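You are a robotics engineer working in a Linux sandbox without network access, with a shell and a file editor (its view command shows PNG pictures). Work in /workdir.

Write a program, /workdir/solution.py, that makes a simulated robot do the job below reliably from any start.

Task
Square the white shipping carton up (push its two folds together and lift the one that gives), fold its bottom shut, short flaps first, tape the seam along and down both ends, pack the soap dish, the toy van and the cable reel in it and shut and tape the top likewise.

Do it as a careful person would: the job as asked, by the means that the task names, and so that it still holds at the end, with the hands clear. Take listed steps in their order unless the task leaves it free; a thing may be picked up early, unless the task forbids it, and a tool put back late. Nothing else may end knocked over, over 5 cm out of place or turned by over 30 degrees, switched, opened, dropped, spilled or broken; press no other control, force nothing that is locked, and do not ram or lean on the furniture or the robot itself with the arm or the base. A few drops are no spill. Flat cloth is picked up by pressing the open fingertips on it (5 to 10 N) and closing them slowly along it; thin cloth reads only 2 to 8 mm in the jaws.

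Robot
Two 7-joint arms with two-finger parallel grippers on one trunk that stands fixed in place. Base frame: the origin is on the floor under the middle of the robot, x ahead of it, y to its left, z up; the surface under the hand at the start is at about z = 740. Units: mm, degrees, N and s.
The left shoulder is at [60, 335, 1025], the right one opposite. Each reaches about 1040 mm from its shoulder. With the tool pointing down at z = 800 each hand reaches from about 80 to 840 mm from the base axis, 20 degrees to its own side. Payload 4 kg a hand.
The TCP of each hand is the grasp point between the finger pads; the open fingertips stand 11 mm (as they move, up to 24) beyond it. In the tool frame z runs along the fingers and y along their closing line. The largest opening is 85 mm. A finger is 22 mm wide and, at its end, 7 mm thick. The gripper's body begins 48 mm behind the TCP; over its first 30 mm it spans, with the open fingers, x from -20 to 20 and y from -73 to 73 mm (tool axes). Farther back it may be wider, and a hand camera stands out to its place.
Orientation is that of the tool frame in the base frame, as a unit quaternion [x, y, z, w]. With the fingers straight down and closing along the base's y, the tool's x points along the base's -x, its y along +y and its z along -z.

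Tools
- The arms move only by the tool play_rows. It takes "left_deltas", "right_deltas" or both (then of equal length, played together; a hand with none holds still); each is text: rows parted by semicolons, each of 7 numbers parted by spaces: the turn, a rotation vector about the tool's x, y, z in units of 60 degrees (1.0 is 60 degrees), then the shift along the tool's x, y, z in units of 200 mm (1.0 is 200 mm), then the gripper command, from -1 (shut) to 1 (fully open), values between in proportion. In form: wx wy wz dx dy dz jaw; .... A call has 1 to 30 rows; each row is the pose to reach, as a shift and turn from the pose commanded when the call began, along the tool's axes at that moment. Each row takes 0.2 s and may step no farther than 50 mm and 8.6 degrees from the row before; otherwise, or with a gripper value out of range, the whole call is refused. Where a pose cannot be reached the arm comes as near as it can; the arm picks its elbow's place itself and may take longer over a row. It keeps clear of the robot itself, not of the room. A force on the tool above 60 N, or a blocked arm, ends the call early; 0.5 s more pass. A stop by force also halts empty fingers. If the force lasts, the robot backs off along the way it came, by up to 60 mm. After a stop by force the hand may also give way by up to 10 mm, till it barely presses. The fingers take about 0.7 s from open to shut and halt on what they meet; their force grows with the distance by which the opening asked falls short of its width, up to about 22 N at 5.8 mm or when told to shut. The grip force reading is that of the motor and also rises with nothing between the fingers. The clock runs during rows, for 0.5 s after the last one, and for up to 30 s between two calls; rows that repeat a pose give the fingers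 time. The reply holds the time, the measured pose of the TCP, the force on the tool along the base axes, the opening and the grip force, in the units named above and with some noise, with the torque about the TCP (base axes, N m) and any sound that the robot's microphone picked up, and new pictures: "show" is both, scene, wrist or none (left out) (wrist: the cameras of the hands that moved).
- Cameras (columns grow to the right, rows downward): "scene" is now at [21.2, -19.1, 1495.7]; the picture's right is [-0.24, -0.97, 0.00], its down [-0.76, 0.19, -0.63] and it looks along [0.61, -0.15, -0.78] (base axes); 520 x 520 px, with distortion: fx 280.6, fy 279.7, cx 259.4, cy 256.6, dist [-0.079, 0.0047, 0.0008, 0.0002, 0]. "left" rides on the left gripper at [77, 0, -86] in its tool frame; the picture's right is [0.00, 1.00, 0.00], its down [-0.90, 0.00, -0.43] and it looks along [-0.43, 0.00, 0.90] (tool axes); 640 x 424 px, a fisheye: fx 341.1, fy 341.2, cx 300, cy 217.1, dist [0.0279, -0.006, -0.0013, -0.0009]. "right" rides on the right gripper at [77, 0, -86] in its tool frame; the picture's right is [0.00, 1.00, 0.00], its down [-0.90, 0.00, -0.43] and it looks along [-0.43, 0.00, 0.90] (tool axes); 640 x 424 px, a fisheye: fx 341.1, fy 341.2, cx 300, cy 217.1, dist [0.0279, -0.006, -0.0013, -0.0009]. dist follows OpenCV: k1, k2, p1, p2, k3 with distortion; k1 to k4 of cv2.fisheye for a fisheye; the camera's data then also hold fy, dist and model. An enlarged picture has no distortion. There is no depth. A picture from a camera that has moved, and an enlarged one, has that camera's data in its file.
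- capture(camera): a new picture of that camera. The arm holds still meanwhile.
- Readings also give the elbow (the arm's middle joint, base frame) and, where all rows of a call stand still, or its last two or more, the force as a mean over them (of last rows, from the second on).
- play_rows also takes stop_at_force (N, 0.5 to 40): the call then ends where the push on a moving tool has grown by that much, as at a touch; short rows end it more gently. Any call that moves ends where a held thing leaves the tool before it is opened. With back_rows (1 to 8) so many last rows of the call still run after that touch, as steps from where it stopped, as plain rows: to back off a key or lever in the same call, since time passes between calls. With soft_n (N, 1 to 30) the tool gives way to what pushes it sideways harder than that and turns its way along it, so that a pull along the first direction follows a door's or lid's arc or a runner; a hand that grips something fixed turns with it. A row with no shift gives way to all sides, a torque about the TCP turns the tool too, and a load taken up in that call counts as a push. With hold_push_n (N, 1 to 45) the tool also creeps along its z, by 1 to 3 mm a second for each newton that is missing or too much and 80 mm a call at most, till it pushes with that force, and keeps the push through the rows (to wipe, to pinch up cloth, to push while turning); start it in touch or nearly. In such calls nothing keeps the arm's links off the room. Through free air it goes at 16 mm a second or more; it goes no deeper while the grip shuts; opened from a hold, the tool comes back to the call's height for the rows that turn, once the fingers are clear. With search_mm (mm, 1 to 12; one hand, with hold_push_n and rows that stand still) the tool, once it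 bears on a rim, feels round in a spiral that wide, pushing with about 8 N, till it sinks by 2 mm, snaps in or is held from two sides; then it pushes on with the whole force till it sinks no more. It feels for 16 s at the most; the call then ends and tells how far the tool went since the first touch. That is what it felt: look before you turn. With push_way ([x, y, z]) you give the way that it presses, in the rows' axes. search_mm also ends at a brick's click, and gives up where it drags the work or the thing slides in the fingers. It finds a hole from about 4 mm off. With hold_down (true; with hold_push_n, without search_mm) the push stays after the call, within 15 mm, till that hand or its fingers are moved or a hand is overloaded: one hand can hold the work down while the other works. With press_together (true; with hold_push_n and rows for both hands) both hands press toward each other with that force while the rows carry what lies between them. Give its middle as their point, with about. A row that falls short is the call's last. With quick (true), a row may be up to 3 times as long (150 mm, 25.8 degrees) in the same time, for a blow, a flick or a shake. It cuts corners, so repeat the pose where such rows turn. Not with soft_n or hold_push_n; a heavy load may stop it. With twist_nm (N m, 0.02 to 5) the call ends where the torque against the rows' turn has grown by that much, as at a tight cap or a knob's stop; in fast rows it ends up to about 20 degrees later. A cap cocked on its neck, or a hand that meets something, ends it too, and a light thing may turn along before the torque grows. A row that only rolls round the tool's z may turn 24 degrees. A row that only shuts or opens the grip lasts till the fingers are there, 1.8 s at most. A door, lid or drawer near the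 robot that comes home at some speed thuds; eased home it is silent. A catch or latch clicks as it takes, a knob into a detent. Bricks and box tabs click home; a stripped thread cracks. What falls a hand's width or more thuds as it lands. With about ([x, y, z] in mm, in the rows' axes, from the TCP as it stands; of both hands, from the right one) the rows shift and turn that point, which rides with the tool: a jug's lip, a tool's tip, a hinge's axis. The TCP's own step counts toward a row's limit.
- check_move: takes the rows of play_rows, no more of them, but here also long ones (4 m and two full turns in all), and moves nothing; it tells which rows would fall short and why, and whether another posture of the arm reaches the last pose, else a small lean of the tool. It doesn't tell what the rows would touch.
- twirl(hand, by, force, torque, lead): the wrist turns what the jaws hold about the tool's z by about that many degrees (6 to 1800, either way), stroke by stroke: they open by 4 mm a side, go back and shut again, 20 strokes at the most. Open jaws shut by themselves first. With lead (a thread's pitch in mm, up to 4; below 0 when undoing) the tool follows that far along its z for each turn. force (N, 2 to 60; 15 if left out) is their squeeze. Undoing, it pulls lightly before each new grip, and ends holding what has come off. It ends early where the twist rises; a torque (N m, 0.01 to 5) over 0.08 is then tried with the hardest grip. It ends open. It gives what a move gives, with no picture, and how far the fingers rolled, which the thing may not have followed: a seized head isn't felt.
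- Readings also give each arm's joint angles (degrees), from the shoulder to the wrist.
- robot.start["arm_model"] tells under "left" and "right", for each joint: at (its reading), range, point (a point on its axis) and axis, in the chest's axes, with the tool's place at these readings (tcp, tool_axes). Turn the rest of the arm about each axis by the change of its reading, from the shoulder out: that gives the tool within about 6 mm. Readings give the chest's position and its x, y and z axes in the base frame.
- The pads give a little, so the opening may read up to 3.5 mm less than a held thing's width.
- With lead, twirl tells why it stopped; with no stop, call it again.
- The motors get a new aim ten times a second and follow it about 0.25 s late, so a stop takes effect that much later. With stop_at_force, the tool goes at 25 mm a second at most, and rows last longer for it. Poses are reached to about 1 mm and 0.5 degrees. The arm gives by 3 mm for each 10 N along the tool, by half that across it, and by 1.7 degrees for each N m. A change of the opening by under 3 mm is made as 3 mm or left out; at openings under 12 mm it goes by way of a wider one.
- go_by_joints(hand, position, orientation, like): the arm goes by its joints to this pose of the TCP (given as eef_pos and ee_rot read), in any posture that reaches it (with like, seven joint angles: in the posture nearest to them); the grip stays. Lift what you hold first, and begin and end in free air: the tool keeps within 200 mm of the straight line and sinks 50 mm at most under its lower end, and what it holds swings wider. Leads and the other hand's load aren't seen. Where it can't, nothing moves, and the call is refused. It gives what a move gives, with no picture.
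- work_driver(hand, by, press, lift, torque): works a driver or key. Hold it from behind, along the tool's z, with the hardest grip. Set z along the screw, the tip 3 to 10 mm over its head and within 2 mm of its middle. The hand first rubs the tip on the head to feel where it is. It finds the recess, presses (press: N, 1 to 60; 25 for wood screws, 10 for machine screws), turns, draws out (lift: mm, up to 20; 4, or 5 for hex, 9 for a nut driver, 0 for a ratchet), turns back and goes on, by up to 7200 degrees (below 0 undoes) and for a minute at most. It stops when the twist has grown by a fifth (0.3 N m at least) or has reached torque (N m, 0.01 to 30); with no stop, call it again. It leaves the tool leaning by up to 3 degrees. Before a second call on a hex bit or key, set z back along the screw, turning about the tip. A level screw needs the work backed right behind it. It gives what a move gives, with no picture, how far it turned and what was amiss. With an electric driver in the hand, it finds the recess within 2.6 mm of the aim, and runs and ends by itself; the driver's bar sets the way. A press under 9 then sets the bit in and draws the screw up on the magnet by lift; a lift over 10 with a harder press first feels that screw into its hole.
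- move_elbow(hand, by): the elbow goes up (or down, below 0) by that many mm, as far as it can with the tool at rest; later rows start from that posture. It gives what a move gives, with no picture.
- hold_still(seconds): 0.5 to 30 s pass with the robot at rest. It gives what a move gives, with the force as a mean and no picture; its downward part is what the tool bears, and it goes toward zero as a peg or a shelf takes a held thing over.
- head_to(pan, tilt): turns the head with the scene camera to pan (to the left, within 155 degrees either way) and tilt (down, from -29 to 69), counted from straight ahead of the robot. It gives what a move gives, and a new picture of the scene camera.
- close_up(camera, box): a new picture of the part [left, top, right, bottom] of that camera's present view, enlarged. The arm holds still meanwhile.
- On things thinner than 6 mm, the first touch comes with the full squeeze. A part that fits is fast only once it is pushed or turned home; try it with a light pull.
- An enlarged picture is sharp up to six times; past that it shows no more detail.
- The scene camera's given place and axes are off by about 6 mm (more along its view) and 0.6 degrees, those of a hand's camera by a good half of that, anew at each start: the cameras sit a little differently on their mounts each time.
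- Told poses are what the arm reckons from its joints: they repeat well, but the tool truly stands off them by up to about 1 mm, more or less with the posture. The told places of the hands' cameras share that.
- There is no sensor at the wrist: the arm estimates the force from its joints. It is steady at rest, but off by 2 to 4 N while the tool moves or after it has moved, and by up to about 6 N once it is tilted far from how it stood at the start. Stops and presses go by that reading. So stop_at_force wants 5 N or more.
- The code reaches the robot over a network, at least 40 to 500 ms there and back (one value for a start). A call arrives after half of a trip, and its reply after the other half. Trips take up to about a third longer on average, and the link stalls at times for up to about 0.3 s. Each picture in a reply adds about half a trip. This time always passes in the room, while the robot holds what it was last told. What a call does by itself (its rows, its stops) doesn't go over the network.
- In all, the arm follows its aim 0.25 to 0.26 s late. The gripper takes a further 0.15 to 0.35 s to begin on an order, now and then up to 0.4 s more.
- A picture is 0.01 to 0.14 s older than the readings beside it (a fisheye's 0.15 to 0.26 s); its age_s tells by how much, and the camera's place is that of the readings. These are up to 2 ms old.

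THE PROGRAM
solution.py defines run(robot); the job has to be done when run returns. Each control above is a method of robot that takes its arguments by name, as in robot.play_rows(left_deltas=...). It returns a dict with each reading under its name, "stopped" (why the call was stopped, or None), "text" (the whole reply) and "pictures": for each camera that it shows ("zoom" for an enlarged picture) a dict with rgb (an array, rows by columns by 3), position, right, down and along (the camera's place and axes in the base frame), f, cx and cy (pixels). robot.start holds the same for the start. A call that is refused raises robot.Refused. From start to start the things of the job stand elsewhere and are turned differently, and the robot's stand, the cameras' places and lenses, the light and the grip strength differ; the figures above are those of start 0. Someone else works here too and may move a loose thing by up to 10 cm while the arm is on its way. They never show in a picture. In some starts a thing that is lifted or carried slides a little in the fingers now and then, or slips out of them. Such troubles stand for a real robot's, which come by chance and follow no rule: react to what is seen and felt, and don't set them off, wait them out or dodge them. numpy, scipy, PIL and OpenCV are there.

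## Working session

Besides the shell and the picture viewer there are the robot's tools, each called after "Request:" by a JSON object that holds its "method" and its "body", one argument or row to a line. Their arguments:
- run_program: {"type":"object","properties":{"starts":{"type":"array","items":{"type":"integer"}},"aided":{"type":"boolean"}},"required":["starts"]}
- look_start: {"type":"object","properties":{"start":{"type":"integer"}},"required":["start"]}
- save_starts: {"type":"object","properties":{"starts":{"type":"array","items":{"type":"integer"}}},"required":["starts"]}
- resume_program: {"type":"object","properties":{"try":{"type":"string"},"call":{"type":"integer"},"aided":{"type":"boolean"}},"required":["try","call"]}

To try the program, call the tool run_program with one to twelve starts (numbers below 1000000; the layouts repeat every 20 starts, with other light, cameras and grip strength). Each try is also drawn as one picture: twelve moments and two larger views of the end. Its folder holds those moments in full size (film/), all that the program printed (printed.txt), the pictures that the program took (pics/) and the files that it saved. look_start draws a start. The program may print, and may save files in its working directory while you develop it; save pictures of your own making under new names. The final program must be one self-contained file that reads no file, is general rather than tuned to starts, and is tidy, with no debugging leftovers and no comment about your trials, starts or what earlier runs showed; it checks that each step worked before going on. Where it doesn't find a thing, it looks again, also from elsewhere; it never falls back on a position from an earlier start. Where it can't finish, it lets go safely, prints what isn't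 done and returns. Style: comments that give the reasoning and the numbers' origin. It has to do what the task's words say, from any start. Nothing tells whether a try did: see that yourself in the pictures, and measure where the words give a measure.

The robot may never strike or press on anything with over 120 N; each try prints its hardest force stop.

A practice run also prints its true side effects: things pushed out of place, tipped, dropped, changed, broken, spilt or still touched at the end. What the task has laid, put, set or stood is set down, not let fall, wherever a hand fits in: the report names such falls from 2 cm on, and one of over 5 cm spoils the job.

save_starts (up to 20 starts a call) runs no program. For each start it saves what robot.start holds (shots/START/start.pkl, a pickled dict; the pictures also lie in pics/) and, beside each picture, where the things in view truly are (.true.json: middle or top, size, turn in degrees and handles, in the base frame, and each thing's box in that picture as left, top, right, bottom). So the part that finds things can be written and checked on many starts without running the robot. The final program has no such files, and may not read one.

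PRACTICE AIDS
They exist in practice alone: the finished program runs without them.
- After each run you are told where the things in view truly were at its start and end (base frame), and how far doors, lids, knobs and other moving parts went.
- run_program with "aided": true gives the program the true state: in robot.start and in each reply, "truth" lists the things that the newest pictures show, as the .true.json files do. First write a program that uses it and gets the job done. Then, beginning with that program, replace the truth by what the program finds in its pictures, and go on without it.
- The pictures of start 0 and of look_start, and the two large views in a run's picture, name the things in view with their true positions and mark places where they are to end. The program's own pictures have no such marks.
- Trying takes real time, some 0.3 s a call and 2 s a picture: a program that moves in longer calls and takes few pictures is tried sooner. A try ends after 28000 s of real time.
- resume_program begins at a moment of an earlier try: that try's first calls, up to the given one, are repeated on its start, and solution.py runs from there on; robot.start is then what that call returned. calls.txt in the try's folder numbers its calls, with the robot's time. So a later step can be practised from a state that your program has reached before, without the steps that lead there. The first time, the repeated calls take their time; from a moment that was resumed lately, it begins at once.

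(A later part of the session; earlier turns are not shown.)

```bash
cd /workdir; cat src/g_tape.py src/h_pack.py src/i_job.py
```

```text
# ---------------------------------------------------------------- taping

ROLLER = vec(141.5, -50.5, 0)   # its axle, in the gun's frame
ROLLER_RADIUS = 12
HANDLE = vec(-40, -17, 3)       # where the fingers close, just behind the roll
# Held there, the gun can turn nose down in the jaws till its handle rests against the hand.
# It is worked like that: it is steady, and it keeps the wrist away from the shoulder.
SEATED, SEATED_AT = 38, vec(-52, -17, -5)
GUN_HIGH = HIGH + 120           # the drooping nose hangs that far under the fingertips
# How far the held gun gives at its roller, in mm/N: along the handle, and across it.
GIVE = vec(1 / 1.5, 1 / 0.38)
# A face of the carton: the way to press on it (along the seam, upward), the force, and the
# step in mm by which to feel for it. Tape takes from 4 N on; 8 N on a wall open the jaws.
Face = namedtuple("Face", "way force step")
FIRST_WALL = Face(vec(1, 0), 5.2, 2)
SEAM = Face(vec(0, -1), 6.5, 1.5)
LAST_WALL = Face(vec(-1, 0), 5.2, 2)


def hand_on_gun(droop):
    """The TCP and the tool's axes in the gun's frame, at a droop of its nose."""
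    share = np.clip(droop / SEATED, 0, 1)
    return HANDLE + share * (SEATED_AT - HANDLE), turn_by(-droop * Y) @ tool_axes(-Z, -X)


class HeldGun(Thing):
    """The gun in a hand. Its place is (x, y, droop, z), with x, y and z counted from where
    that droop would put it: they take up the camera's error and any slide in the jaws."""

    def __init__(self, hand):
        super().__init__(GUN.name, GUN.colour, GUN.shape, range(-24, 31, 6))
        self.hand = hand

    def points(self, points, droop):
        tcp, axes = hand_on_gun(droop)
        return self.hand.position + (points - tcp) @ axes @ self.hand.axes.T

    def solids(self, place):
        return [self.points(solid - GUN_HALF * Z, place[2]) + place[[0, 1, 3]]
                for solid in self.shape]


class TapeGun:
    """The left hand works the gun while the right hand holds the flaps down."""

    # Above the carton and side-on to the head, with the gun's nose toward the right hand.
    SHOWN = Pose(vec(380, 120, 1150), tool_axes(-Z, heading(105)), 0)

    def __init__(self, hands, scene, carton):
        self.hands, self.scene, self.carton = hands, scene, carton
        self.home = None        # where it belongs
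        self.at_home = True
        self.droop, self.jaws = 0, 0
        self.free = None        # the force reading with the roller out of touch
        self.felt = vec(0, 0)   # how much farther the carton is felt: along the seam and the gun
        self.strips = 0         # laid on the present seam

    # ------------------------------------------------------------ taking it, putting it back

    @staticmethod
    def grasp_pose(place, height=0, opening=55, droop=0):
        """The upright hand on the gun. With a droop, only its nose is on the table."""
        origin, along, across = table_frame(place)
        nose = vec(150, 0, -GUN_HALF)
        from_nose = turn_by(droop * Y) @ (hand_on_gun(droop)[0] - nose)
        point = origin + (from_nose + (nose[0], 0, height)) @ [along, across, Z]
        return {"left": Pose(point, tool_axes(-Z, -along), opening)}

    def fetch(self):
        hands = self.hands
        place = self.home if self.at_home else self.scene.find(GUN, self.home, 450)
        for _ in range(3):
            place = self.scene.approach(GUN, place, lambda place: self.grasp_pose(place, 190, 85))
            hands.go(self.grasp_pose(place, 45))
            blocked = hands.go(self.grasp_pose(place), stop_at_force=12)
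            if not blocked and 18 < hands.grip("left", 0) < 26:     # the handle reads 22
                break
            hands.grip("left", 55)
        else:
            raise Trouble("the tape gun's handle was not caught")
        if self.at_home:
            self.home, self.at_home = place, False
        self.droop = SEATED
        hands.laden.add("left")
        hands.go(75, self.grasp_pose(place, 150, 0))

    def seat(self):
        """A weak grip lets the gun droop by its own weight. Else the right hand presses on
        the roll's side till the handle meets the left hand."""
        hands, held, nose = self.hands, HeldGun(self.SHOWN), -self.SHOWN.axes[:, 0]

        def finger(droop, gap=0):
            point = held.points(vec(75, 9.5, 28 + gap), droop)
            return {"right": tips_at(point, leaning(nose, 30, nose))}

        for force in (6, 8, 10, None):
            hands.travel({"left": self.SHOWN}, GUN_HIGH)
            seen = locate(self.scene.overview(), held, vec(0, 0, 20, 0), 30)
            if seen is None:
                raise Trouble("the tape gun is not to be seen in the hand")
            self.droop, self.jaws = seen[2], hands.pose("left").opening
            if self.droop > SEATED - 5:
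                return
            if force:
                hands.travel(finger(self.droop, 30), self.SHOWN.position[2] + 60)
                hands.go(*(finger(droop) for droop in np.linspace(self.droop, SEATED + 8, 8)),
                         stop_at_force=force)
                hands.go(finger(SEATED, 50))
        raise Trouble("the tape gun does not settle in the hand")

    def put_back(self):
        """Nose first, and then down round the nose till the gun lies flat."""
        hands = self.hands
        hands.travel(self.grasp_pose(self.home, 25, 0, self.droop), GUN_HIGH)
        hands.go(50, *(self.grasp_pose(self.home, 0, 0, droop)
                       for droop in np.linspace(self.droop, 0, 7)))
        hands.laden.discard("left")
        self.at_home = True
        hands.grip("left", 55)
        hands.go(self.grasp_pose(self.home, 120))

    # ------------------------------------------------------------ laying tape

    def roller_at(self, u, z, pitch, push=(0, 0)):
        """The pose that puts the roller on the seam's line, u along it from the middle and
        z above the shut flaps. The gun points up by pitch from the way along the seam.
        Push is the force that the roller is to press with, along the seam and upward."""
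        centre, along, across = self.carton.frame()
        c, s = cos_sin(pitch)
        gun = np.column_stack([along * c + Z * s, along * s - Z * c, across])
        force = along * push[0] + Z * push[1]
        roller = (centre + along * (u + self.felt[0]) + Z * (SHUT + z) + gun[:, 0] * self.felt[1]
                  + gun[:, :2] @ (GIVE * (force @ gun[:, :2])))
        tcp, axes = hand_on_gun(self.droop)
        return {"left": Pose(roller + gun @ (tcp - ROLLER), gun @ axes, 0)}

    def holder_at(self, u, z, aside=0, opening=70, place=None):
        """The right hand's fingertips, one on each long flap."""
        centre, along, across = self.carton.frame(place)
        point = centre + along * u + Z * (SHUT + z) - across * aside
        return {"right": tips_at(point, tool_axes(-Z, along), opening)}

    def hold_down(self, u):
        """13 mm of overtravel gives 15 N, which shuts the flaps and pins the carton."""
        self.hands.go(self.holder_at(u, 50, opening=60), 80, self.holder_at(u, 5, opening=60),
                      30, self.holder_at(u, -13, opening=60))
        if not 4 < self.hands.held_back("right")[2] < 16:
            raise Trouble("the flaps do not lie flat under the hand")

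    def pressing(self, face):
        way = face.way @ [self.carton.frame()[1], Z]
        return (self.free - self.hands.read("left", "force")) @ way

    def roll(self, face, spots, landing=True):
        """Rolls over spots 20 mm apart. Tape comes off the roll with a rip at about each.

        Till that is heard the roller goes in step by step, but to little more than its
        force, and not so far that the gun prises the jaws open. When it lands on a face it
        begins eight steps short, and allows for the force reading's error.
        """
        hands, deeper = self.hands, face.step * face.way * (1, -1)
        if landing:
            self.free = hands.read("left", "force")
            self.felt = self.felt - 8 * deeper
        for number, spot in enumerate(spots):
            most = face.force + (2.5 if landing and number == 0 else 0.5)
            since = len(hands.heard)
            for steps in range(22):
                hands.go(30, self.roller_at(*spot, face.way * face.force))
                if "rip" in hands.heard[since:]:
                    self.felt = self.felt + deeper * (steps > 0)
                    break
                if self.pressing(face) > most or hands.pose("left").opening > self.jaws + 1.5:
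                    self.felt = self.felt - deeper * (steps > 0)
                    break
                self.felt = self.felt + deeper
            else:
                raise Trouble("the roller does not meet the carton")

    def cut(self, u, z, since):
        """Raising the handle brings the blade down on the tape, which parts with a snap."""
        for pitch in (-140, -132, -126, -121, -116, -111):
            if "snap" in self.hands.heard[since:] or self.pressing(LAST_WALL) > 12:
                break
            self.hands.go(30, self.roller_at(u, z, pitch, (-3, 0)))
        return "snap" in self.hands.heard[since:]

    def lay_strip(self):
        """One strip: up the right end wall, along the seam and down the left end wall.

        The gun's handle keeps away from the holding hand: it stands at -80 degrees at first
        and at -149 in the end, 20 degrees short of where the blade touches. The roller
        would catch on the card's edges, so it passes them without touching.
        """
        hands, at, carton = self.hands, self.roller_at, self.carton
        wall, top = END + CARD + ROLLER_RADIUS, ROLLER_RADIUS
        self.felt = vec(0, 0)
        hands.travel(at(-wall - 22, 60, -82), GUN_HIGH)
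        carton.approach(lambda place: self.holder_at(68, 130, opening=85, place=place))
        self.hold_down(68)
        hands.go(100, at(-wall - 22, 60, -82), at(-wall - 22, -50, -80))
        self.roll(FIRST_WALL, [(-wall, z, -80) for z in (-50, -30, -11)])
        hands.go(30, at(-wall - 4, -11, -80), at(-wall - 4, 14, -80), at(-110, 28, -75),
                 at(-90, 28, -70))
        self.roll(SEAM, [(u, top, -70) for u in (-90, -70, -50, -30)])
        carton.shape = Box(carton.shape.centre, 90, 90)
        # The tape now holds the flaps. The right hand goes round the gun, to its other side.
        hands.go(60, self.holder_at(68, 10), 200, self.holder_at(68, 60),
                 self.holder_at(68, 60, 135), self.holder_at(-70, 60, 135))
        self.roll(SEAM, [(u, top, -74 - 0.6 * (u + 20)) for u in range(-10, 71, 20)], False)
        hands.go(self.holder_at(-70, 60))
        self.hold_down(-70)
        self.roll(SEAM, [(90, top, -130)], False)
        hands.go(40, at(98, 20, -135), at(wall, 20, -142), at(wall + 14, 5, -149),
                 at(wall + 14, -13, -149))
        since = len(hands.heard)
        self.roll(LAST_WALL, [(wall, z, -149) for z in (-13, -31, -50)])
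        parted = self.cut(wall, -52, since)
        hands.go(60, at(wall + 30, -52, -125), 150, at(wall + 40, 70, -115))
        hands.go(60, self.holder_at(-70, 10), 200, self.holder_at(-70, 80))
        self.strips += 1
        if not parted:
            raise Trouble("the tape was not cut")

    def inspect(self):
        """Looks at the brown strip from both ends. It is laid 60 mm down each wall; after
        a second strip, over half of that will do."""
        def stance(place):
            return {hand: moved(pose, 60 * Z)._replace(opening=85)
                    for hand, pose in carton.flap_poses(place, True, 0, 30).items()}

        def taped(view, us, zs):
            """A fit to that one view takes out the error of its camera."""
            centre, along, across = carton.frame(refine([view], carton.shape, carton.place)[0])
            lines = [centre + block(us, (aside,), SHUT + vec(*zs)) @ [along, across, Z]
                     for aside in (-10, 0, 10)]
            return (view.sample("brown", np.array(lines)) > 0.5).any(axis=0)

        carton = self.carton
        carton.place = self.scene.approach(carton.shape, carton.place, stance)
        depths = (-15, -35, -57) if self.strips == 1 else (-15, -35)
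        for view, side in zip(self.scene.views, (1, -1)):
            if not taped(view, [side * (END + CARD)], depths).all():
                raise Trouble("the tape does not reach down an end")
        if not np.any([taped(view, range(-90, 91, 20), [0]) for view in self.scene.views], 0).all():
            raise Trouble("the tape does not cover the seam")

    def tape(self):
        self.hands.park(*HANDS)
        self.fetch()
        self.seat()
        self.lay_strip()
        self.hands.park("right")
        self.put_back()
        self.hands.park("left")
        self.inspect()
        self.strips = 0


# ---------------------------------------------------------------- packing

FLOOR = 7       # the inside of the shut bottom, above the table

# For each of the goods: its width in the jaws, the fingertips' height above its foot, the
# hand's tilt toward its camera, where it is lowered (along and across the carton), the
# camera's heading there (from the carton's), and how far along it ends.
Packing = namedtuple("Packing", "width tips tilt spot camera end")
# The hand's linkage is 136 mm wide, so upright it stays within 30 mm of the middle. The van
# pushes the dish on toward one end, and the reel gets to the other in a leaning hand. The
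# van, the tallest, ends in the middle, where the short flaps don't dip.
PACKING = {DISH: Packing(54, 4, 0, (-28, -16), 90, -28),
           VAN: Packing(32, 7, 0, (28, -16), 90, 0),
           REEL: Packing(48, 6, 15, (60, 10), 205, 60)}


class Packer:
    """The right hand takes the goods into the open carton, which the left hand watches."""

    def __init__(self, hands, scene, carton):
        self.hands, self.scene, self.carton = hands, scene, carton
        self.places = {}        # where the goods that are still to pack were last seen
        self.taken = None       # the one that has left its place

    @staticmethod
    def holding(thing, foot, camera, opening):
        """The pose that holds a thing with the middle of its foot at a point."""
        how = PACKING[thing]
        axes = leaning(heading(camera), how.tilt, heading(camera))
        return {"right": Pose(foot + Z * (how.tips + fingertip(how.width)), axes, opening)}

    def on_board(self, thing, place, height, opening):
        """Of the two ways round, the one that turns the camera away from the carton."""
        foot = table_frame(place)[0] + Z * (BOARD + height)
        away = heading_of(foot - self.carton.frame()[0])
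        first = away if thing is REEL else away + wrap(place[2] - away, 180)
        camera = camera_side("right", foot, first)
        if thing is not REEL:
            camera = first if abs(camera - first) < 10 else first + 180
        return self.holding(thing, foot, camera, opening)

    def in_carton(self, thing, u, height, opening=0, place=None):
        how, place = PACKING[thing], self.carton.place if place is None else place
        origin, along, across = table_frame(place)
        foot = origin + along * u + across * how.spot[1] + Z * (FLOOR + height)
        return self.holding(thing, foot, place[2] + how.camera, opening)

    def hover(self, thing, opening):
        """Looks at a thing and at its neighbours from above, and returns its place."""
        self.places[thing] = self.scene.approach(
            thing, self.places[thing], lambda place: self.on_board(thing, place, 140, opening))
        for other in self.places.keys() - {thing}:
            seen = locate(self.scene.views, other, self.places[other], 120)
            if seen is not None:
                self.places[other] = seen
        return self.places[thing]

    def has_room(self, thing, place, opening):
        """Whether the fingers, 12.5 mm thick, keep 5 mm from the other goods."""
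        origin, along, across = table_frame(place)
        outside = opening / 2 + 12.5
        corners = origin + block((-PAD, 0, PAD), (-outside, outside), (0,)) @ [along, across, Z]
        hulls = [cv2.convexHull(other.solids(self.places[other])[0][:, :2].astype(np.float32))
                 for other in self.places.keys() - {thing}]
        return all(cv2.pointPolygonTest(hull, (x, y), True) < -5
                   for hull in hulls for x, y, _ in corners)

    def push_out(self, thing, place):
        """Pushes a crowded thing along its length, with half-open fingers against its end,
        till they will fit beside it."""
        hands, width = self.hands, PACKING[thing].width
        behind = thing.shape[0][:, 0].max() + PAD + 10
        for shift in sorted(range(-85, 86, 10), key=abs):
            way = np.sign(shift) * heading(place[2])
            start, end = place - behind * way, place + abs(shift) * way
            if self.has_room(thing, start, width - 22) and self.has_room(thing, end, width + 22):
                break
        else:
            raise Trouble(f"there is no room round the {thing.name}")
        low = self.on_board(thing, start, 0, width - 22)
        hands.travel(all_moved(low, 50 * Z))
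        if hands.go(low, stop_at_force=10):
            raise Trouble(f"there is no room behind the {thing.name}")
        hands.go(40, all_moved(low, (abs(shift) + 15) * way), all_moved(low, abs(shift) * way))
        self.places[thing] = end

    def pick(self, thing):
        hands, width = self.hands, PACKING[thing].width
        place = self.hover(thing, width + 22)
        if not self.has_room(thing, place, width + 22):
            self.push_out(thing, place)
            place = self.hover(thing, width + 22)
        hands.go(*(self.on_board(thing, place, height, width + 22) for height in (140, 45)))
        blocked = hands.go(self.on_board(thing, place, 0, width + 22), stop_at_force=10)
        if blocked or not 20 < hands.grip("right", 0) < width + 10:
            hands.grip("right", width + 22)
            raise Trouble(f"the {thing.name} was not caught")
        hands.laden.add("right")
        self.taken = thing
        hands.go(80, self.on_board(thing, place, 50, 0))

    def let_go(self):
        hands = self.hands
        hands.laden.discard("right")
        hands.grip("right", hands.pose("right").opening + 10)
        hands.go(40, {"right": moved(hands.aim["right"], 30 * Z)})

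    def put_back(self):
        thing, place = self.taken, self.places[self.taken]
        self.hands.travel(self.on_board(thing, place, 50, 0))
        self.hands.go(self.on_board(thing, place, -25, 0), stop_at_force=7)
        self.let_go()
        self.taken = None

    def over_carton(self, thing, opening):
        def stance(place):
            watch = moved(self.carton.flap_poses(place, True, 0, 90)["left"], 110 * Z)
            return {"left": watch._replace(opening=85),
                    **self.in_carton(thing, PACKING[thing].spot[0], 190, opening, place)}

        self.carton.approach(stance)

    def lower(self, thing, u):
        """Down till the thing stands. Returns how far above the floor its foot was due."""
        goal = self.in_carton(thing, u, -25)
        if not self.hands.go(goal, stop_at_force=7):
            raise Trouble(f"the {thing.name} did not meet the carton's floor")
        return self.hands.pose("right").position[2] - goal["right"].position[2] - 25

    def set_down(self, thing):
        hands, how = self.hands, PACKING[thing]
        self.over_carton(thing, 0)
        hands.go(120, self.in_carton(thing, how.spot[0], 55))
        height = self.lower(thing, how.spot[0])
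        if height > 18:
            raise Trouble(f"something is in the {thing.name}'s way")
        if how.end != how.spot[0]:
            hands.go(30, *(self.in_carton(thing, u, height + 3) for u in (how.spot[0], how.end)))
            self.lower(thing, how.end)
        self.let_go()
        hands.go(150, self.in_carton(thing, how.end, 190, hands.aim["right"].opening))

    def is_inside(self, thing, view):
        """Whether 3 square centimetres of its colour show in the carton."""
        origin, along, across = table_frame(self.carton.place)
        grid = block(range(-95, 96, 5), range(-65, 66, 5), (FLOOR + 20,)) @ [along, across, Z]
        return (view.sample(thing.colour, (origin + grid)[None]) > 0.5).sum() * 25 > 300

    def pack(self, thing):
        if self.taken is thing:     # it has slipped from the hand, into the carton or beside it
            self.over_carton(thing, 85)
            if any(self.is_inside(thing, view) for view in self.scene.views):
                del self.places[thing]
                return
            self.places[thing] = self.scene.find(thing, self.places[thing], 450)
        self.pick(thing)
        self.set_down(thing)
        if not any(self.is_inside(thing, view) for view in self.hands.look(*HANDS)):
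            raise Trouble(f"the {thing.name} is not in the carton")
        del self.places[thing]


# ---------------------------------------------------------------- the job

class Job:
    def __init__(self, robot):
        self.hands = Hands(robot)
        self.scene = Scene(self.hands)
        self.carton = Carton(self.hands, self.scene)
        self.gun = TapeGun(self.hands, self.scene, self.carton)
        self.packer = Packer(self.hands, self.scene, self.carton)
        self.berths, self.fold_offset = {}, 0

    def survey(self):
        """Finds the things, and bare table to work on."""
        def seen_or_found(thing, guess):
            place = locate([view], thing, guess, 280)
            return self.scene.find(thing, guess) if place is None else place

        # The guesses only centre the search: the gun is on the left, the goods on the right.
        flat = self.carton.place = self.scene.find(self.carton.shape, vec(420, 150, 90, 2))
        view, = self.hands.look("scene")
        self.gun.home = seen_or_found(GUN, vec(460, 420, 0))
        self.packer.places = {thing: seen_or_found(thing, vec(500, -250, 0)) for thing in PACKING}
        # Turning needs the wrists 260 mm from the shoulders, and the carton square to them.
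        x, y = free_spot(view, flat, (455, 105), (455, 465), range(55, 136, 10), (80, 130, 150))
        self.berths["square"] = vec(x, y, 90)
        # For taping it stands aslant. Straighter, the gun's handle would meet the right arm;
        # more aslant, the left wrist would meet its shoulder. The gun needs room behind.
        x, y = free_spot(view, flat, (410, 60), range(390, 451, 10), range(40, 131, 10),
                         (100, 200, 120))
        self.berths["aslant"] = vec(x, y, np.interp(y, (60, 130), (42, 49)))
        # The board may lie close to the right fold; the finger goes where there is room.
        origin, along, across = table_frame(flat)
        beside = origin + block(range(-295, -254, 5), range(-25, 26, 5), (0,)) @ [along, across, Z]
        self.fold_offset = min((0, 20, -20, 40, -40), key=lambda offset: clutter(
            view, flat, beside[None] + across * offset).sum())

    def steps(self):
        """Each step's name, the berth at which the carton stands for it, and its action."""
        def shut_and_tape(end):
            return [(f"fold the short {end} flaps", "square", carton.fold_short_flaps),
                    (f"fold the long {end} flaps", "aslant", carton.shut_long_flaps),
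                    (f"tape the {end}", "aslant", self.gun.tape)]

        carton, turn = self.carton, self.carton.quarter_turn
        return [("find the things", None, self.survey),
                ("square the carton", None, lambda: carton.square(self.fold_offset)),
                ("stand it bottom up", "square", partial(turn, Box(OPEN, 0, 0), away=True)),
                *shut_and_tape("bottom"),
                ("lay it down", "square", partial(turn, Lying(SHUT), away=False)),
                ("stand it top up", "square", partial(turn, Box(SHUT, 0, 0), away=False)),
                ("spread the top flaps", "square", carton.spread_long_flaps),
                *((f"pack the {thing.name}", "square", partial(self.packer.pack, thing))
                  for thing in PACKING),
                *shut_and_tape("top"),
                ("take the hands away", None, partial(self.hands.park, *HANDS))]

    def clear_up(self):
        """After a mishap: frees the hands, puts back what they still hold, and parks them."""
        hands, self.carton.berth = self.hands, None
        hands.laden = {hand for hand in hands.laden if hands.grip(hand, 0) > 10}
        hands.retreat()
        if "right" in hands.laden:
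            self.packer.put_back()
        hands.park("right")
        if "left" in hands.laden:
            self.gun.put_back()
        hands.park("left")

    def attempt(self, berth, action):
        """Tries a step up to five times. Returns whether it worked."""
        for failures in range(5):
            try:
                if failures:
                    self.clear_up()
                if berth:
                    self.carton.bring_to(self.berths[berth])
                action()
                return True
            except Trouble as trouble:
                print(f"Trouble: {trouble}")
        return False


def run(robot):
    job = Job(robot)
    steps = job.steps()
    for number, (_, berth, action) in enumerate(steps):
        if not job.attempt(berth, action):
            with suppress(Trouble):
                job.clear_up()
            print("Not done: " + "; ".join(name for name, _, _ in steps[number:]) + ".")
            return
    print("The carton is packed, and shut and taped at both ends.")
```

```bash
cd /workdir; cat dev/build.sh; ls dev; cat dev/hooks.py 2>/dev/null; cat dev/sub.py dev/res.py; cat /tmp/cal.py /tmp/cal2.py /tmp/col.py /tmp/unw.py; cat dev/lib0.py | head -80
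```

```text
#!/bin/bash
# build.sh [final] | build.sh [extra python lines...]
cd /workdir; cat src/?_*.py > /tmp/final.py
if [ "$1" = final ]; then cp /tmp/final.py solution.py; else cat /tmp/final.py dev/hooks.py > solution.py; for l in "$@"; do if [ -f "$l" ]; then cat "$l"; else echo "$l"; fi >> solution.py; done; fi
python3 -m py_compile solution.py && wc -l /tmp/final.py
build.sh
e1.py
e10.py
e11.py
e12.py
e13.py
e14.py
e15.py
e2.py
e3.py
e4.py
e5.py
e6.py
e7.py
e8.py
e9.py
hooks.py
lay.py
lib0.py
lib1.py
mk.sh
mock.py
mont.py
res.py
sub.py
util.py
vis.py


# ================= DEV HOOKS =================
import pickle, base64, time, traceback, sys
np.set_printoptions(precision=1, suppress=True, linewidth=200)
LOG = open('log.txt', 'a')
TRUTH = {}
def log(*a):
    print(*a, file=LOG); LOG.flush()
def say(*a):
    print(*a); log(*a)
def f0(v): return '[' + ' '.join('%.0f' % x for x in v) + ']'
def f1(v): return '[' + ' '.join('%.1f' % x for x in v) + ']'
_call = Hands.call
NCALL = [0]; HH = []
def call(self, control, **a):
    if not HH: HH.append(self)
    r = _call(self, control, **a); NCALL[0] += 1
    t = r.get('truth')
    if t:
        for th in (t['things'] if isinstance(t, dict) else t): TRUTH[th['name'].replace('white shipping carton ', '')] = th
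    extra = [l for l in r['text'].split('\n') if not l.startswith(('time', 'left_', 'right_', 'chest', 'head')) and 'joints allow' not in l and 'stops so far' not in l and 'picture' not in l]
    if extra and control != 'capture': log('   TEXT', NCALL[0], ' / '.join(extra)[:260])
    if control == 'go_by_joints': h = a['hand']; log(NCALL[0], 't%.0f' % r['time'], 'JOINTS', h, f0(self.read(h, 'eef_pos')), f0(self.read(h, 'joint angles')))
    return r
Hands.call = call
_go = Hands.go
def go(self, *s, **o):
    who = sys._getframe(1).f_code.co_name
    try: return _go(self, *s, **o)
    finally:
        used = [h for h in HANDS if any(h in x for x in s if isinstance(x, dict))]
        log(NCALL[0], 't%.0f' % self.readings['time'], who, *('| %s p%s e%s F%s M%s w%.0f q%s' % (h[0].upper(), f0(self.read(h, 'eef_pos')), f1(self.held_back(h)), f1(self.read(h, 'force')), f1(self.read(h, 'moment')), self.read(h, 'grip_width'), f0(self.read(h, 'joint angles'))) for h in used))
Hands.go = go
def true_place(thing):
    if isinstance(thing, HeldGun):
        t = TRUTH.get('blue tape gun'); log('  GUN', t and {k: t[k] for k in ('centre', 'yaw', 'tilt', 'handles') if k in t}, 'model centre', f1(thing.points(vec(0, 0, 0), 38)), f1(thing.points(vec(0, 0, 0), 0))); return None
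    if thing.name == 'carton':
        i = TRUTH.get('inside')
        if not i: return None
        yaw = i['yaw'] + 180; top = vec(*i['top'])
        if isinstance(thing, (Tube, Lying)):
            return vec(*(top + 45 * heading(yaw - 90))[:2], wrap(yaw), TRUTH.get('left wall', {}).get('now', 0))
        yaw = wrap(yaw - 70, 180) + 70; th = TRUTH.get('left wall', {}).get('now', 90)
        return vec(*(top - 72 * cos_sin(th)[0] * heading(yaw))[:2], yaw)
    t = TRUTH.get('blue tape gun' if thing is GUN else thing.name)
    return vec(*t['centre'][:2], t['yaw']) if t else None
def shape_key(s): return ('Tube',) if isinstance(s, Tube) else ('Lying', s.shape[0][:, 1].max()) if isinstance(s, Lying) else ('Box', s.centre, s.short, s.long) if isinstance(s, Box) else (s.name,)
_fit = fit; NLOC = [0]
def fit(views, thing, guess, reach):
    place, share = _fit(views, thing, guess, reach); t = true_place(thing); NLOC[0] += 1
    log('  LOC', NLOC[0], *shape_key(thing), len(views), 'guess', f0(guess), 'seen', f1(place), '%.2f' % share, *(('err', f1(place[:len(t)] - t[:len(place)])) if t is not None else ()))
    pickle.dump(dict(pics=[v.camera for v in views], thing=shape_key(thing), guess=guess, reach=reach, true=t, truth=dict(TRUTH)), open('loc%03d.pkl' % NLOC[0], 'wb'))
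    return place, share
_init = Trouble.__init__
def tinit(self, *a):
    _init(self, *a); log('!! TROUBLE', NCALL[0], *(f'{f.name}:{f.lineno}' for f in traceback.extract_stack()[-5:-1] if f.name != 'call'), str(a[0])[:250])
Trouble.__init__ = tinit
def state(job):
    c = job.carton
    return dict(aim={h: tuple(p) for h, p in job.hands.aim.items()}, laden=job.hands.laden, place=c.place, shape=shape_key(c.shape), home=job.gun.home, berths=job.berths, berth=next((k for k, b in job.berths.items() if b is c.berth), None), off=job.fold_offset, goods={t.name: p for t, p in job.packer.places.items()})
def restore(job, d):
    job.hands.aim = {h: Pose(*p) for h, p in d['aim'].items()}; job.hands.laden = d['laden']; job.carton.place = d['place']
    job.carton.shape = globals()[d['shape'][0]](*d['shape'][1:]); job.gun.home = d['home']; job.berths = d['berths']; job.carton.berth = job.berths.get(d.get('berth')); job.fold_offset = d['off']
    job.packer.places = {t: d['goods'][t.name] for t in PACKING if t.name in d['goods']}
def summary(job):
    if not TRUTH: return ''
    TRUTH.clear(); job.hands.call('capture', camera='scene'); o = ''
    for k, t in sorted(TRUTH.items()):
        if 'now' in t and abs(t['now']) > 3 and k not in ('right wall', 'back wall'): o += '%s=%.0f ' % (''.join(w[0] for w in k.split()), t['now'])
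    t = true_place(job.carton.shape)
    if t is not None and job.carton.place is not None: o += 'err' + f0(job.carton.place[:3] - t[:3])
    return o
def run(robot):
    job = Job(robot); steps = job.steps(); first = 0
    if RESUME:
        first, d = pickle.loads(base64.b64decode(RESUME)); restore(job, d)
    if CUSTOM: steps = CUSTOM(job, steps)
    for number, (name, berth, step) in enumerate(steps):
        if number < first: continue
        if number >= STOP: break
        log('==', number, name)
        try: bad = not job.attempt(berth, step)
        except Exception: bad = 'python'; say(traceback.format_exc()[-600:])
        if bad:
            say('FAIL', number, name); log(summary(job))
            with suppress(Trouble): job.clear_up()
            return
        s = summary(job); log('-- done', number, 'call', NCALL[0], 't%.0f' % job.hands.readings['time'], s)
        pickle.dump((number + 1, state(job), job.hands.readings['time']), open('state%02d.pkl' % (number + 1), 'wb'))
    say('END t%.0f' % job.hands.readings['time'])
RESUME = None; STOP = 99; CUSTOM = None
def sub(f,*pairs):
    import glob
    p=glob.glob('/workdir/src/'+f+'*')[0]; s=open(p).read()
    for a,b in zip(pairs[::2],pairs[1::2]):
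        assert s.count(a)>=1,(f,a); s=s.replace(a,b)
    open(p,'w').write(s)
import sys,pickle,base64,glob
run=glob.glob(f'/workdir/runs/{sys.argv[1]}')[0]; n=int(sys.argv[2])
d=pickle.load(open(f'{run}/state{n:02d}.pkl','rb'))
print('RESUME=%r'%base64.b64encode(pickle.dumps(d[:2])).decode()); print(d[2],file=sys.stderr)
import sys,os; sys.path.insert(0,'/workdir/dev')
import glob,pickle
src=''.join(open(f).read() for f in sorted(glob.glob('/workdir/src/[a-d]_*.py'))).replace('        self.maps = {','        self.maps = {"dark": ramp(light, 0.7, 0.45),')
exec(src)
np.set_printoptions(precision=1,suppress=True,linewidth=200)
class Fingers(Thing):
    spacing=4
    def __init__(self,pose,hw=10.5,tip=10.5,inner=42.5):
        super().__init__('fingers','dark',[block((-hw,hw),(k*inner,k*(inner+7)),(-26,tip)) for k in(-1,1)]+[block((-7,7),(k*(inner+7),k*(inner+12.5)),(-26,2)) for k in(-1,1)]); self.pose=pose
    def solids(self,place): return [self.pose.position+(s+place)@self.pose.axes.T for s in self.shape]
def cal(n,h,**k):
    s=pickle.load(open(f'/workdir/shots/{n}/start.pkl','rb')); v=View(s['pictures'][h]); R=Rotation.from_quat(s[h+'_ee_rot']).as_matrix(); p=np.array(s[h+'_eef_pos'])
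    f=Fingers(Pose(p,R,85),**k); pl,sh=refine([v],f,vec(0,0,0)); pl2,sh=refine([v],f,pl); return pl2,sh,pl2-pl
if __name__=='__main__':
    A=[]
    for n in range(40):
        if not os.path.exists(f'/workdir/shots/{n}'): continue
        r=[cal(n,h) for h in HANDS]; A+=[x[0] for x in r]
        if n<20: print(n,*(f'{p} {s:.2f} {d}' for p,s,d in r))
    print(np.mean(A,0),np.std(A,0),len(A))
import sys; sys.path.insert(0,'/tmp')
from cal import *
import collections,re
def thing_of(k):
    if k[0] in('Tube','Lying','Box'): return globals()[k[0]](*k[1:])
    return {t.name:t for t in (GUN,DISH,VAN,REEL)}[k[0]]
CAM=np.array([[0,1,0],[-.903,0,-.43],[-.43,0,.903]]); mean=vec(1.5,0,-1.3)
E=collections.defaultdict(list)
for run in sorted(glob.glob('/workdir/runs/04[12]_start*')):
    n=int(run.split('start')[1]); s=pickle.load(open(f'/workdir/shots/{n}/start.pkl','rb'))
    sh={h:CAM@(cal(n,h)[0]-mean) for h in HANDS}; cnt=collections.Counter()
    for f in sorted(glob.glob(run+'/loc*.pkl')):
        d=pickle.load(open(f,'rb'))
        if d['pics'][0].get('model')!='fisheye' or d['true'] is None: continue
        th=thing_of(d['thing']); key=d['thing'][0]+str(len(d['pics']))
        if d['reach']==80 or cnt[key]>3: continue
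        hs=[min(HANDS,key=lambda h:abs(s['pictures'][h]['f']-p['f'])+abs(s['pictures'][h]['cx']-p['cx'])+abs(s['pictures'][h]['cy']-p['cy'])) for p in d['pics']]
        if len(hs)==2: hs=list(HANDS) if d['pics'][0]['position'][1]>d['pics'][1]['position'][1]-50 else hs
        elif key.startswith('tape'): hs=['left']
        else: hs=['right']
        vs=[View(p) for p in d['pics']]; a,sa=fit(vs,th,d['guess'],60)
        if np.linalg.norm(a[:2]-d['true'][:2])>20: continue
        cnt[key]+=1
        for v,h in zip(vs,hs): v.eye=v.eye-sh[h]@v.axes
        b,sb=fit(vs,th,d['guess'],60)
        E[key].append([*(a-d['true'][:len(a)] if len(a)<=len(d['true']) else a[:3]-d['true'])[:2],sa*10,*(b[:2]-d['true'][:2]),sb*10])
for k,e in E.items():
    e=np.array(e); print(k,len(e),'mean',e.mean(0),'rms',np.sqrt((e[:,[0,1,3,4]]**2).mean(0)),'max',abs(e[:,[0,1,3,4]]).max(0),'min share',e[:,[2,5]].min(0))
import sys; sys.path.insert(0,'/workdir/dev')
import glob,pickle
src=''.join(open(f).read() for f in sorted(glob.glob('/workdir/src/[a-c]_*.py'))).replace('        self.maps = {','        self.raw=dict(rg=rg,gb=gb,light=light,wood=wood)\n        self.maps = {')
exec(src)
np.set_printoptions(precision=2,suppress=True,linewidth=200)
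for name,key,zt in (('cable reel','yellow',779),('toy van','red',785),('soap dish','teal',771)):
  print(name); seen=set()
  for f in sorted(glob.glob('/workdir/runs/04[0-2]*/loc*.pkl')):
    d=pickle.load(open(f,'rb'))
    if d['thing'][0]!=name or d['pics'][0].get('model')!='fisheye' or d['true'] is None: continue
    k=(f.split('/')[3],tuple(np.round(d['true'][:2]/20)))
    if k in seen: continue
    seen.add(k)
    v=View(d['pics'][0]); v.maps.update(v.raw); c=vec(*d['true'][:2],zt)
    th={t.name:t for t in (DISH,VAN,REEL)}[name]; pl,sh=fit([v],th,d['guess'],120)
    if name!='cable reel':
        print(k[0][3:],'%.2f'%sh,end='; '); continue
    P=np.array([[c+15*heading(a) for a in range(0,360,20)]])
    w=v.raw['wood']|(v.maps['wood']>0)
    print(k[0],'%.2f'%sh,'top rg,gb,l',vec(*(np.median(v.sample(m,P)) for m in('rg','gb','light'))),'wood gb-rg 99%%: %.2f gb 99%%: %.2f'%(np.percentile((v.raw['gb']-v.raw['rg'])[w],99),np.percentile(v.raw['gb'][w],99)),v.camera['rgb'][int(v.pixels(P)[1][0,0]),int(v.pixels(P)[0][0,0])])
import sys,re,glob,pickle; sys.path.insert(0,'/workdir/dev'); sys.argv=['x']
import mock; from mock import *
s=pickle.load(open('/workdir/shots/0/start.pkl','rb')); arm={h:lib0.Arm(s,h) for h in HANDS}
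def path(h,a,b,gun):
    a,b=vec(*a),vec(*b); lo=[];up=-1; xm=0; el=9999; own=999; head=999
    for t in np.linspace(0,1,25):
        p,R,pts,_=arm[h].fk(a+(b-a)*t); S=hand(p,R,22)+fingers(p,R,22)
        if gun:
            Rg=R@hand_on_gun(38)[1].T; G=gunpts(p-Rg@SEATED_AT,Rg); S+=G; own=min(own,dist(G,seg(pts[1],pts[3],48,10)+seg(pts[3],pts[5],44,8)))
        S=np.array(S); lo.append((S[:,2]-S[:,3]).min()); far=S[S[:,0]>600]; 
        if len(far): el=min(el,(far[:,2]-far[:,3]).min())
        up=max(up,R[2,2]); head=min(head,dist(S,[(20,0,1495,100)]))
    return 'low %.0f (from %.0f) lowest beyond x600 %.0f up %.2f own %.0f head %.0f'%(min(lo),lo[0],el,up,own,head)
ends=[[116,-46,85,91,6,49,19],[124,-73,64,99,52,56,-13],[-41,23,-37,97,130,-57,-110],[118,-27,116,103,-38,50,62],[119,-33,111,100,151,-46,-126],[-11,17,6,100,116,-69,-101],[-1,20,18,97,115,-74,-101]]
for e in ends:
    p,R,_,_=arm['left'].fk(vec(*e)); q,_=arm['left'].ik(p+Z*max(0,1230-p[2]),R,e)
    print(e,q)
    for tgt in (USUAL_JOINTS,(-38,6,-32,82,4,95,0)): print('    ',path('left',q,tgt,True))
for h,q in () and (('left',[39,36,101,84,111,-117,-176]),('left',[161,-12,175,84,140,-79,-175]),('left',[22,7,42,92,175,-83,175]),('right',[19,62,97,3,-96,117,-108]),('right',[-15,84,-122,108,73,117,175]),('left',[113,-7,126,92,6,84,12])):
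    print(h,q,path(h,q,USUAL_JOINTS,False))
for h in HANDS: print(arm[h].fk(vec(*USUAL_JOINTS))[:2])
import numpy as np, cv2, time, pickle
from scipy.spatial.transform import Rotation as Rot
np.set_printoptions(precision=1, suppress=True, linewidth=160)
X,Y,Z=np.eye(3)
def V(*a): return np.array(a,float)
def unit(v): v=np.asarray(v,float); return v/np.linalg.norm(v)
def rot(axis,deg): return Rot.from_rotvec(unit(axis)*np.radians(deg)).as_matrix()
def frame(z,y=None,x=None):
    z=unit(z)
    if y is not None:
        y=unit(np.asarray(y,float)-z*np.dot(y,z)); x=np.cross(y,z)
    else:
        x=unit(np.asarray(x,float)-z*np.dot(x,z)); y=np.cross(z,x)
    return np.column_stack([x,y,z])
DOWN=frame(-Z,y=Y)
def rvec(R): return np.degrees(Rot.from_matrix(R).as_rotvec())
HANDS=('left','right')
CAM_P=V(77,0,-86); CAM_A=unit([-0.431,0,0.9024])
class Abort(Exception): pass
def run(robot):
    b=Bot(robot)
    try: main(b)
    except Abort as e: print('ABORT',e); b.say(); print(b.joints('left'),b.joints('right')); report(b,'abort')
class Bot:
    def __init__(s,robot):
        s.r=robot; s.last=robot.start; s.cmd={}; s.jaw={}; s.truth={}
        s.take(robot.start)
        for h in HANDS:
            s.cmd[h]=s.pose(h); w=s.width(h)
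            s.jaw[h]=0. if s.last[h+'_finger_force']>8 else min(w,85.)
    def take(s,r):
        if 'left_eef_pos' in r or 'right_eef_pos' in r: s.last={**s.last,**r}
        t=r.get('truth')
        if t:
            for th in (t['things'] if isinstance(t,dict) else t): s.truth[th['name'].replace('white shipping carton ','')]=th
        return r
    def pose(s,h): return np.array(s.last[h+'_eef_pos'],float),Rot.from_quat(s.last[h+'_ee_rot']).as_matrix()
    def force(s,h): return np.array(s.last[h+'_force'],float)
    def moment(s,h): return np.array(s.last[h+'_moment'],float)
    def width(s,h): return s.last[h+'_grip_width']
    def joints(s,h): return np.array(s.last[h+'_joint angles'])
    def sync(s,h): s.cmd[h]=s.pose(h)
    def rows(s,h,poses):
        p0,R0=s.cmd[h]
        return ';'.join(' '.join('%.5f'%v for v in [*(rvec(R0.T@R)/60),*(R0.T@(p-p0)/200),np.clip(j/42.5-1,-1,1)]) for p,R,j in poses)
    def play(s,paths,show='none',**kw):
        """paths: hand -> list of (p,R,jaw), a row each"""
        n=max(len(v) for v in paths.values())
        paths={h:list(v)+[v[-1]]*(n-len(v)) for h,v in paths.items()}
        for i in range(0,n,30):
            a={h+'_deltas':s.rows(h,v[i:i+30]) for h,v in paths.items()}
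            r=s.take(s.r.play_rows(**a,show=show if i+30>=n else 'none',**kw))
            for h,v in paths.items():
                p,R,j=v[min(i+30,n)-1]; s.cmd[h]=(p,R); s.jaw[h]=j
            extra=[l for l in r['text'].split('\n') if not l.startswith(('time','left_','right_','chest','head')) and 'joints allow' not in l and 'stops so far' not in l]
            if extra and 'as much as was asked' not in extra[0]: print('   TEXT:',' / '.join(extra)[:300])
            short=any('short' in l for l in extra)
            if r['stopped'] or short or 'hold_push_n' in kw or 'soft_n' in kw:
                for h in paths: s.sync(h)
                if short or (r['stopped'] and 'as much as was asked' not in r['text']): raise Abort(str(r['stopped']))
                if r['stopped']: break
        return r
    def path(s,way,step=40,turn=8):
        """way: list of dict hand->(p,R,jaw) (None keeps)"""
        hs=[h for h in HANDS if any(h in w for w in way)]
        cur={h:(*s.cmd[h],s.jaw[h]) for h in hs}; out={h:[] for h in hs}
        for w in way:
            nxt={}
            for h in hs:
                t=tuple(w.get(h,()))+(None,)*3
                nxt[h]=tuple(cur[h][k] if t[k] is None else t[k] for k in range(3))
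            st=w.get('step',step); tn=w.get('turn',turn)
            n=max([w.get('n',1)]+[int(np.ceil(max(np.linalg.norm(nxt[h][0]-cur[h][0])/st,np.linalg.norm(rvec(cur[h][1].T@nxt[h][1]))/tn)-1e-6)) for h in hs])
            for h in hs:
                p0,R0,j0=cur[h]; p1,R1,j1=nxt[h]; w_=np.radians(rvec(R0.T@R1))
                for k in range(1,n+1):
                    out[h].append((p0+(np.asarray(p1,float)-p0)*k/n,R0@Rot.from_rotvec(w_*k/n).as_matrix(),j1))
            cur=nxt
        return out
    def go(s,*way,step=40,turn=8,**kw): return s.play(s.path(way,step,turn),**kw)
```

```bash
cd /workdir; cat dev/vis.py; ls runs | tail -30; nproc; free -g
```

```text
"""vis.py run:loc ... -> /tmp/m.png : picture, colour map, outline at fit"""
import sys,glob,pickle; sys.path.insert(0,'/workdir/dev')
from PIL import Image, ImageDraw
exec(''.join(open(f).read() for f in sorted(glob.glob('/workdir/src/?_*.py'))))
np.set_printoptions(precision=1,suppress=True,linewidth=200)
def thing_of(k):
    if k[0] in('Tube','Lying','Box'): return globals()[k[0]](*k[1:])
    return {t.name:t for t in (GUN,DISH,VAN,REEL)}[k[0]]
def load(a):
    r,n=a.split(':'); return pickle.load(open(glob.glob(f'/workdir/runs/{r}')[0]+'/loc%03d.pkl'%int(n),'rb'))
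if __name__=='__main__':
    ims=[]
    for a in sys.argv[1:]:
        d=load(a); th=thing_of(d['thing']); vs=[View(p) for p in d['pics']]
        pl,sh=fit(vs,th,d['guess'],d['reach']); print(a,d['thing'],pl,'%.2f'%sh,d['true'])
        for v in vs:
            im=Image.fromarray(v.camera['rgb']); dr=ImageDraw.Draw(im)
            p,_,_=outline(v,th.solids(pl),5); 
            for x,y in zip(*v.pixels(p)): dr.ellipse((x-.7,y-.7,x+.7,y+.7),fill=(255,0,255))
            ims+=[im,Image.fromarray((np.asarray(v.maps[th.colour],float)*255).astype('uint8')).convert('RGB')]
    w=max(i.width for i in ims); h=max(i.height for i in ims); cols=2 if len(ims)<=6 else 4
    W=Image.new('RGB',(w*cols,h*((len(ims)+cols-1)//cols)))
    for k,i in enumerate(ims): W.paste(i,((k%cols)*w,(k//cols)*h))
    if W.width>1700: W=W.resize((1700,W.height*1700//W.width),Image.LANCZOS)
    W.save('/tmp/m.png')
039_start0
039_start12
039_start13
039_start17
039_start2
039_start6
040_start0
040_start12
040_start13
040_start17
040_start2
040_start6
041_start0
041_start10
041_start13
041_start16
041_start4
041_start7
042_start1
042_start10
042_start11
042_start12
042_start2
042_start3
042_start4
042_start5
042_start6
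042_start7
042_start8
042_start9
2
               total        used        free      shared  buff/cache   available
Mem:               3           0           3           0           0           3
Swap:              0           0           0
```

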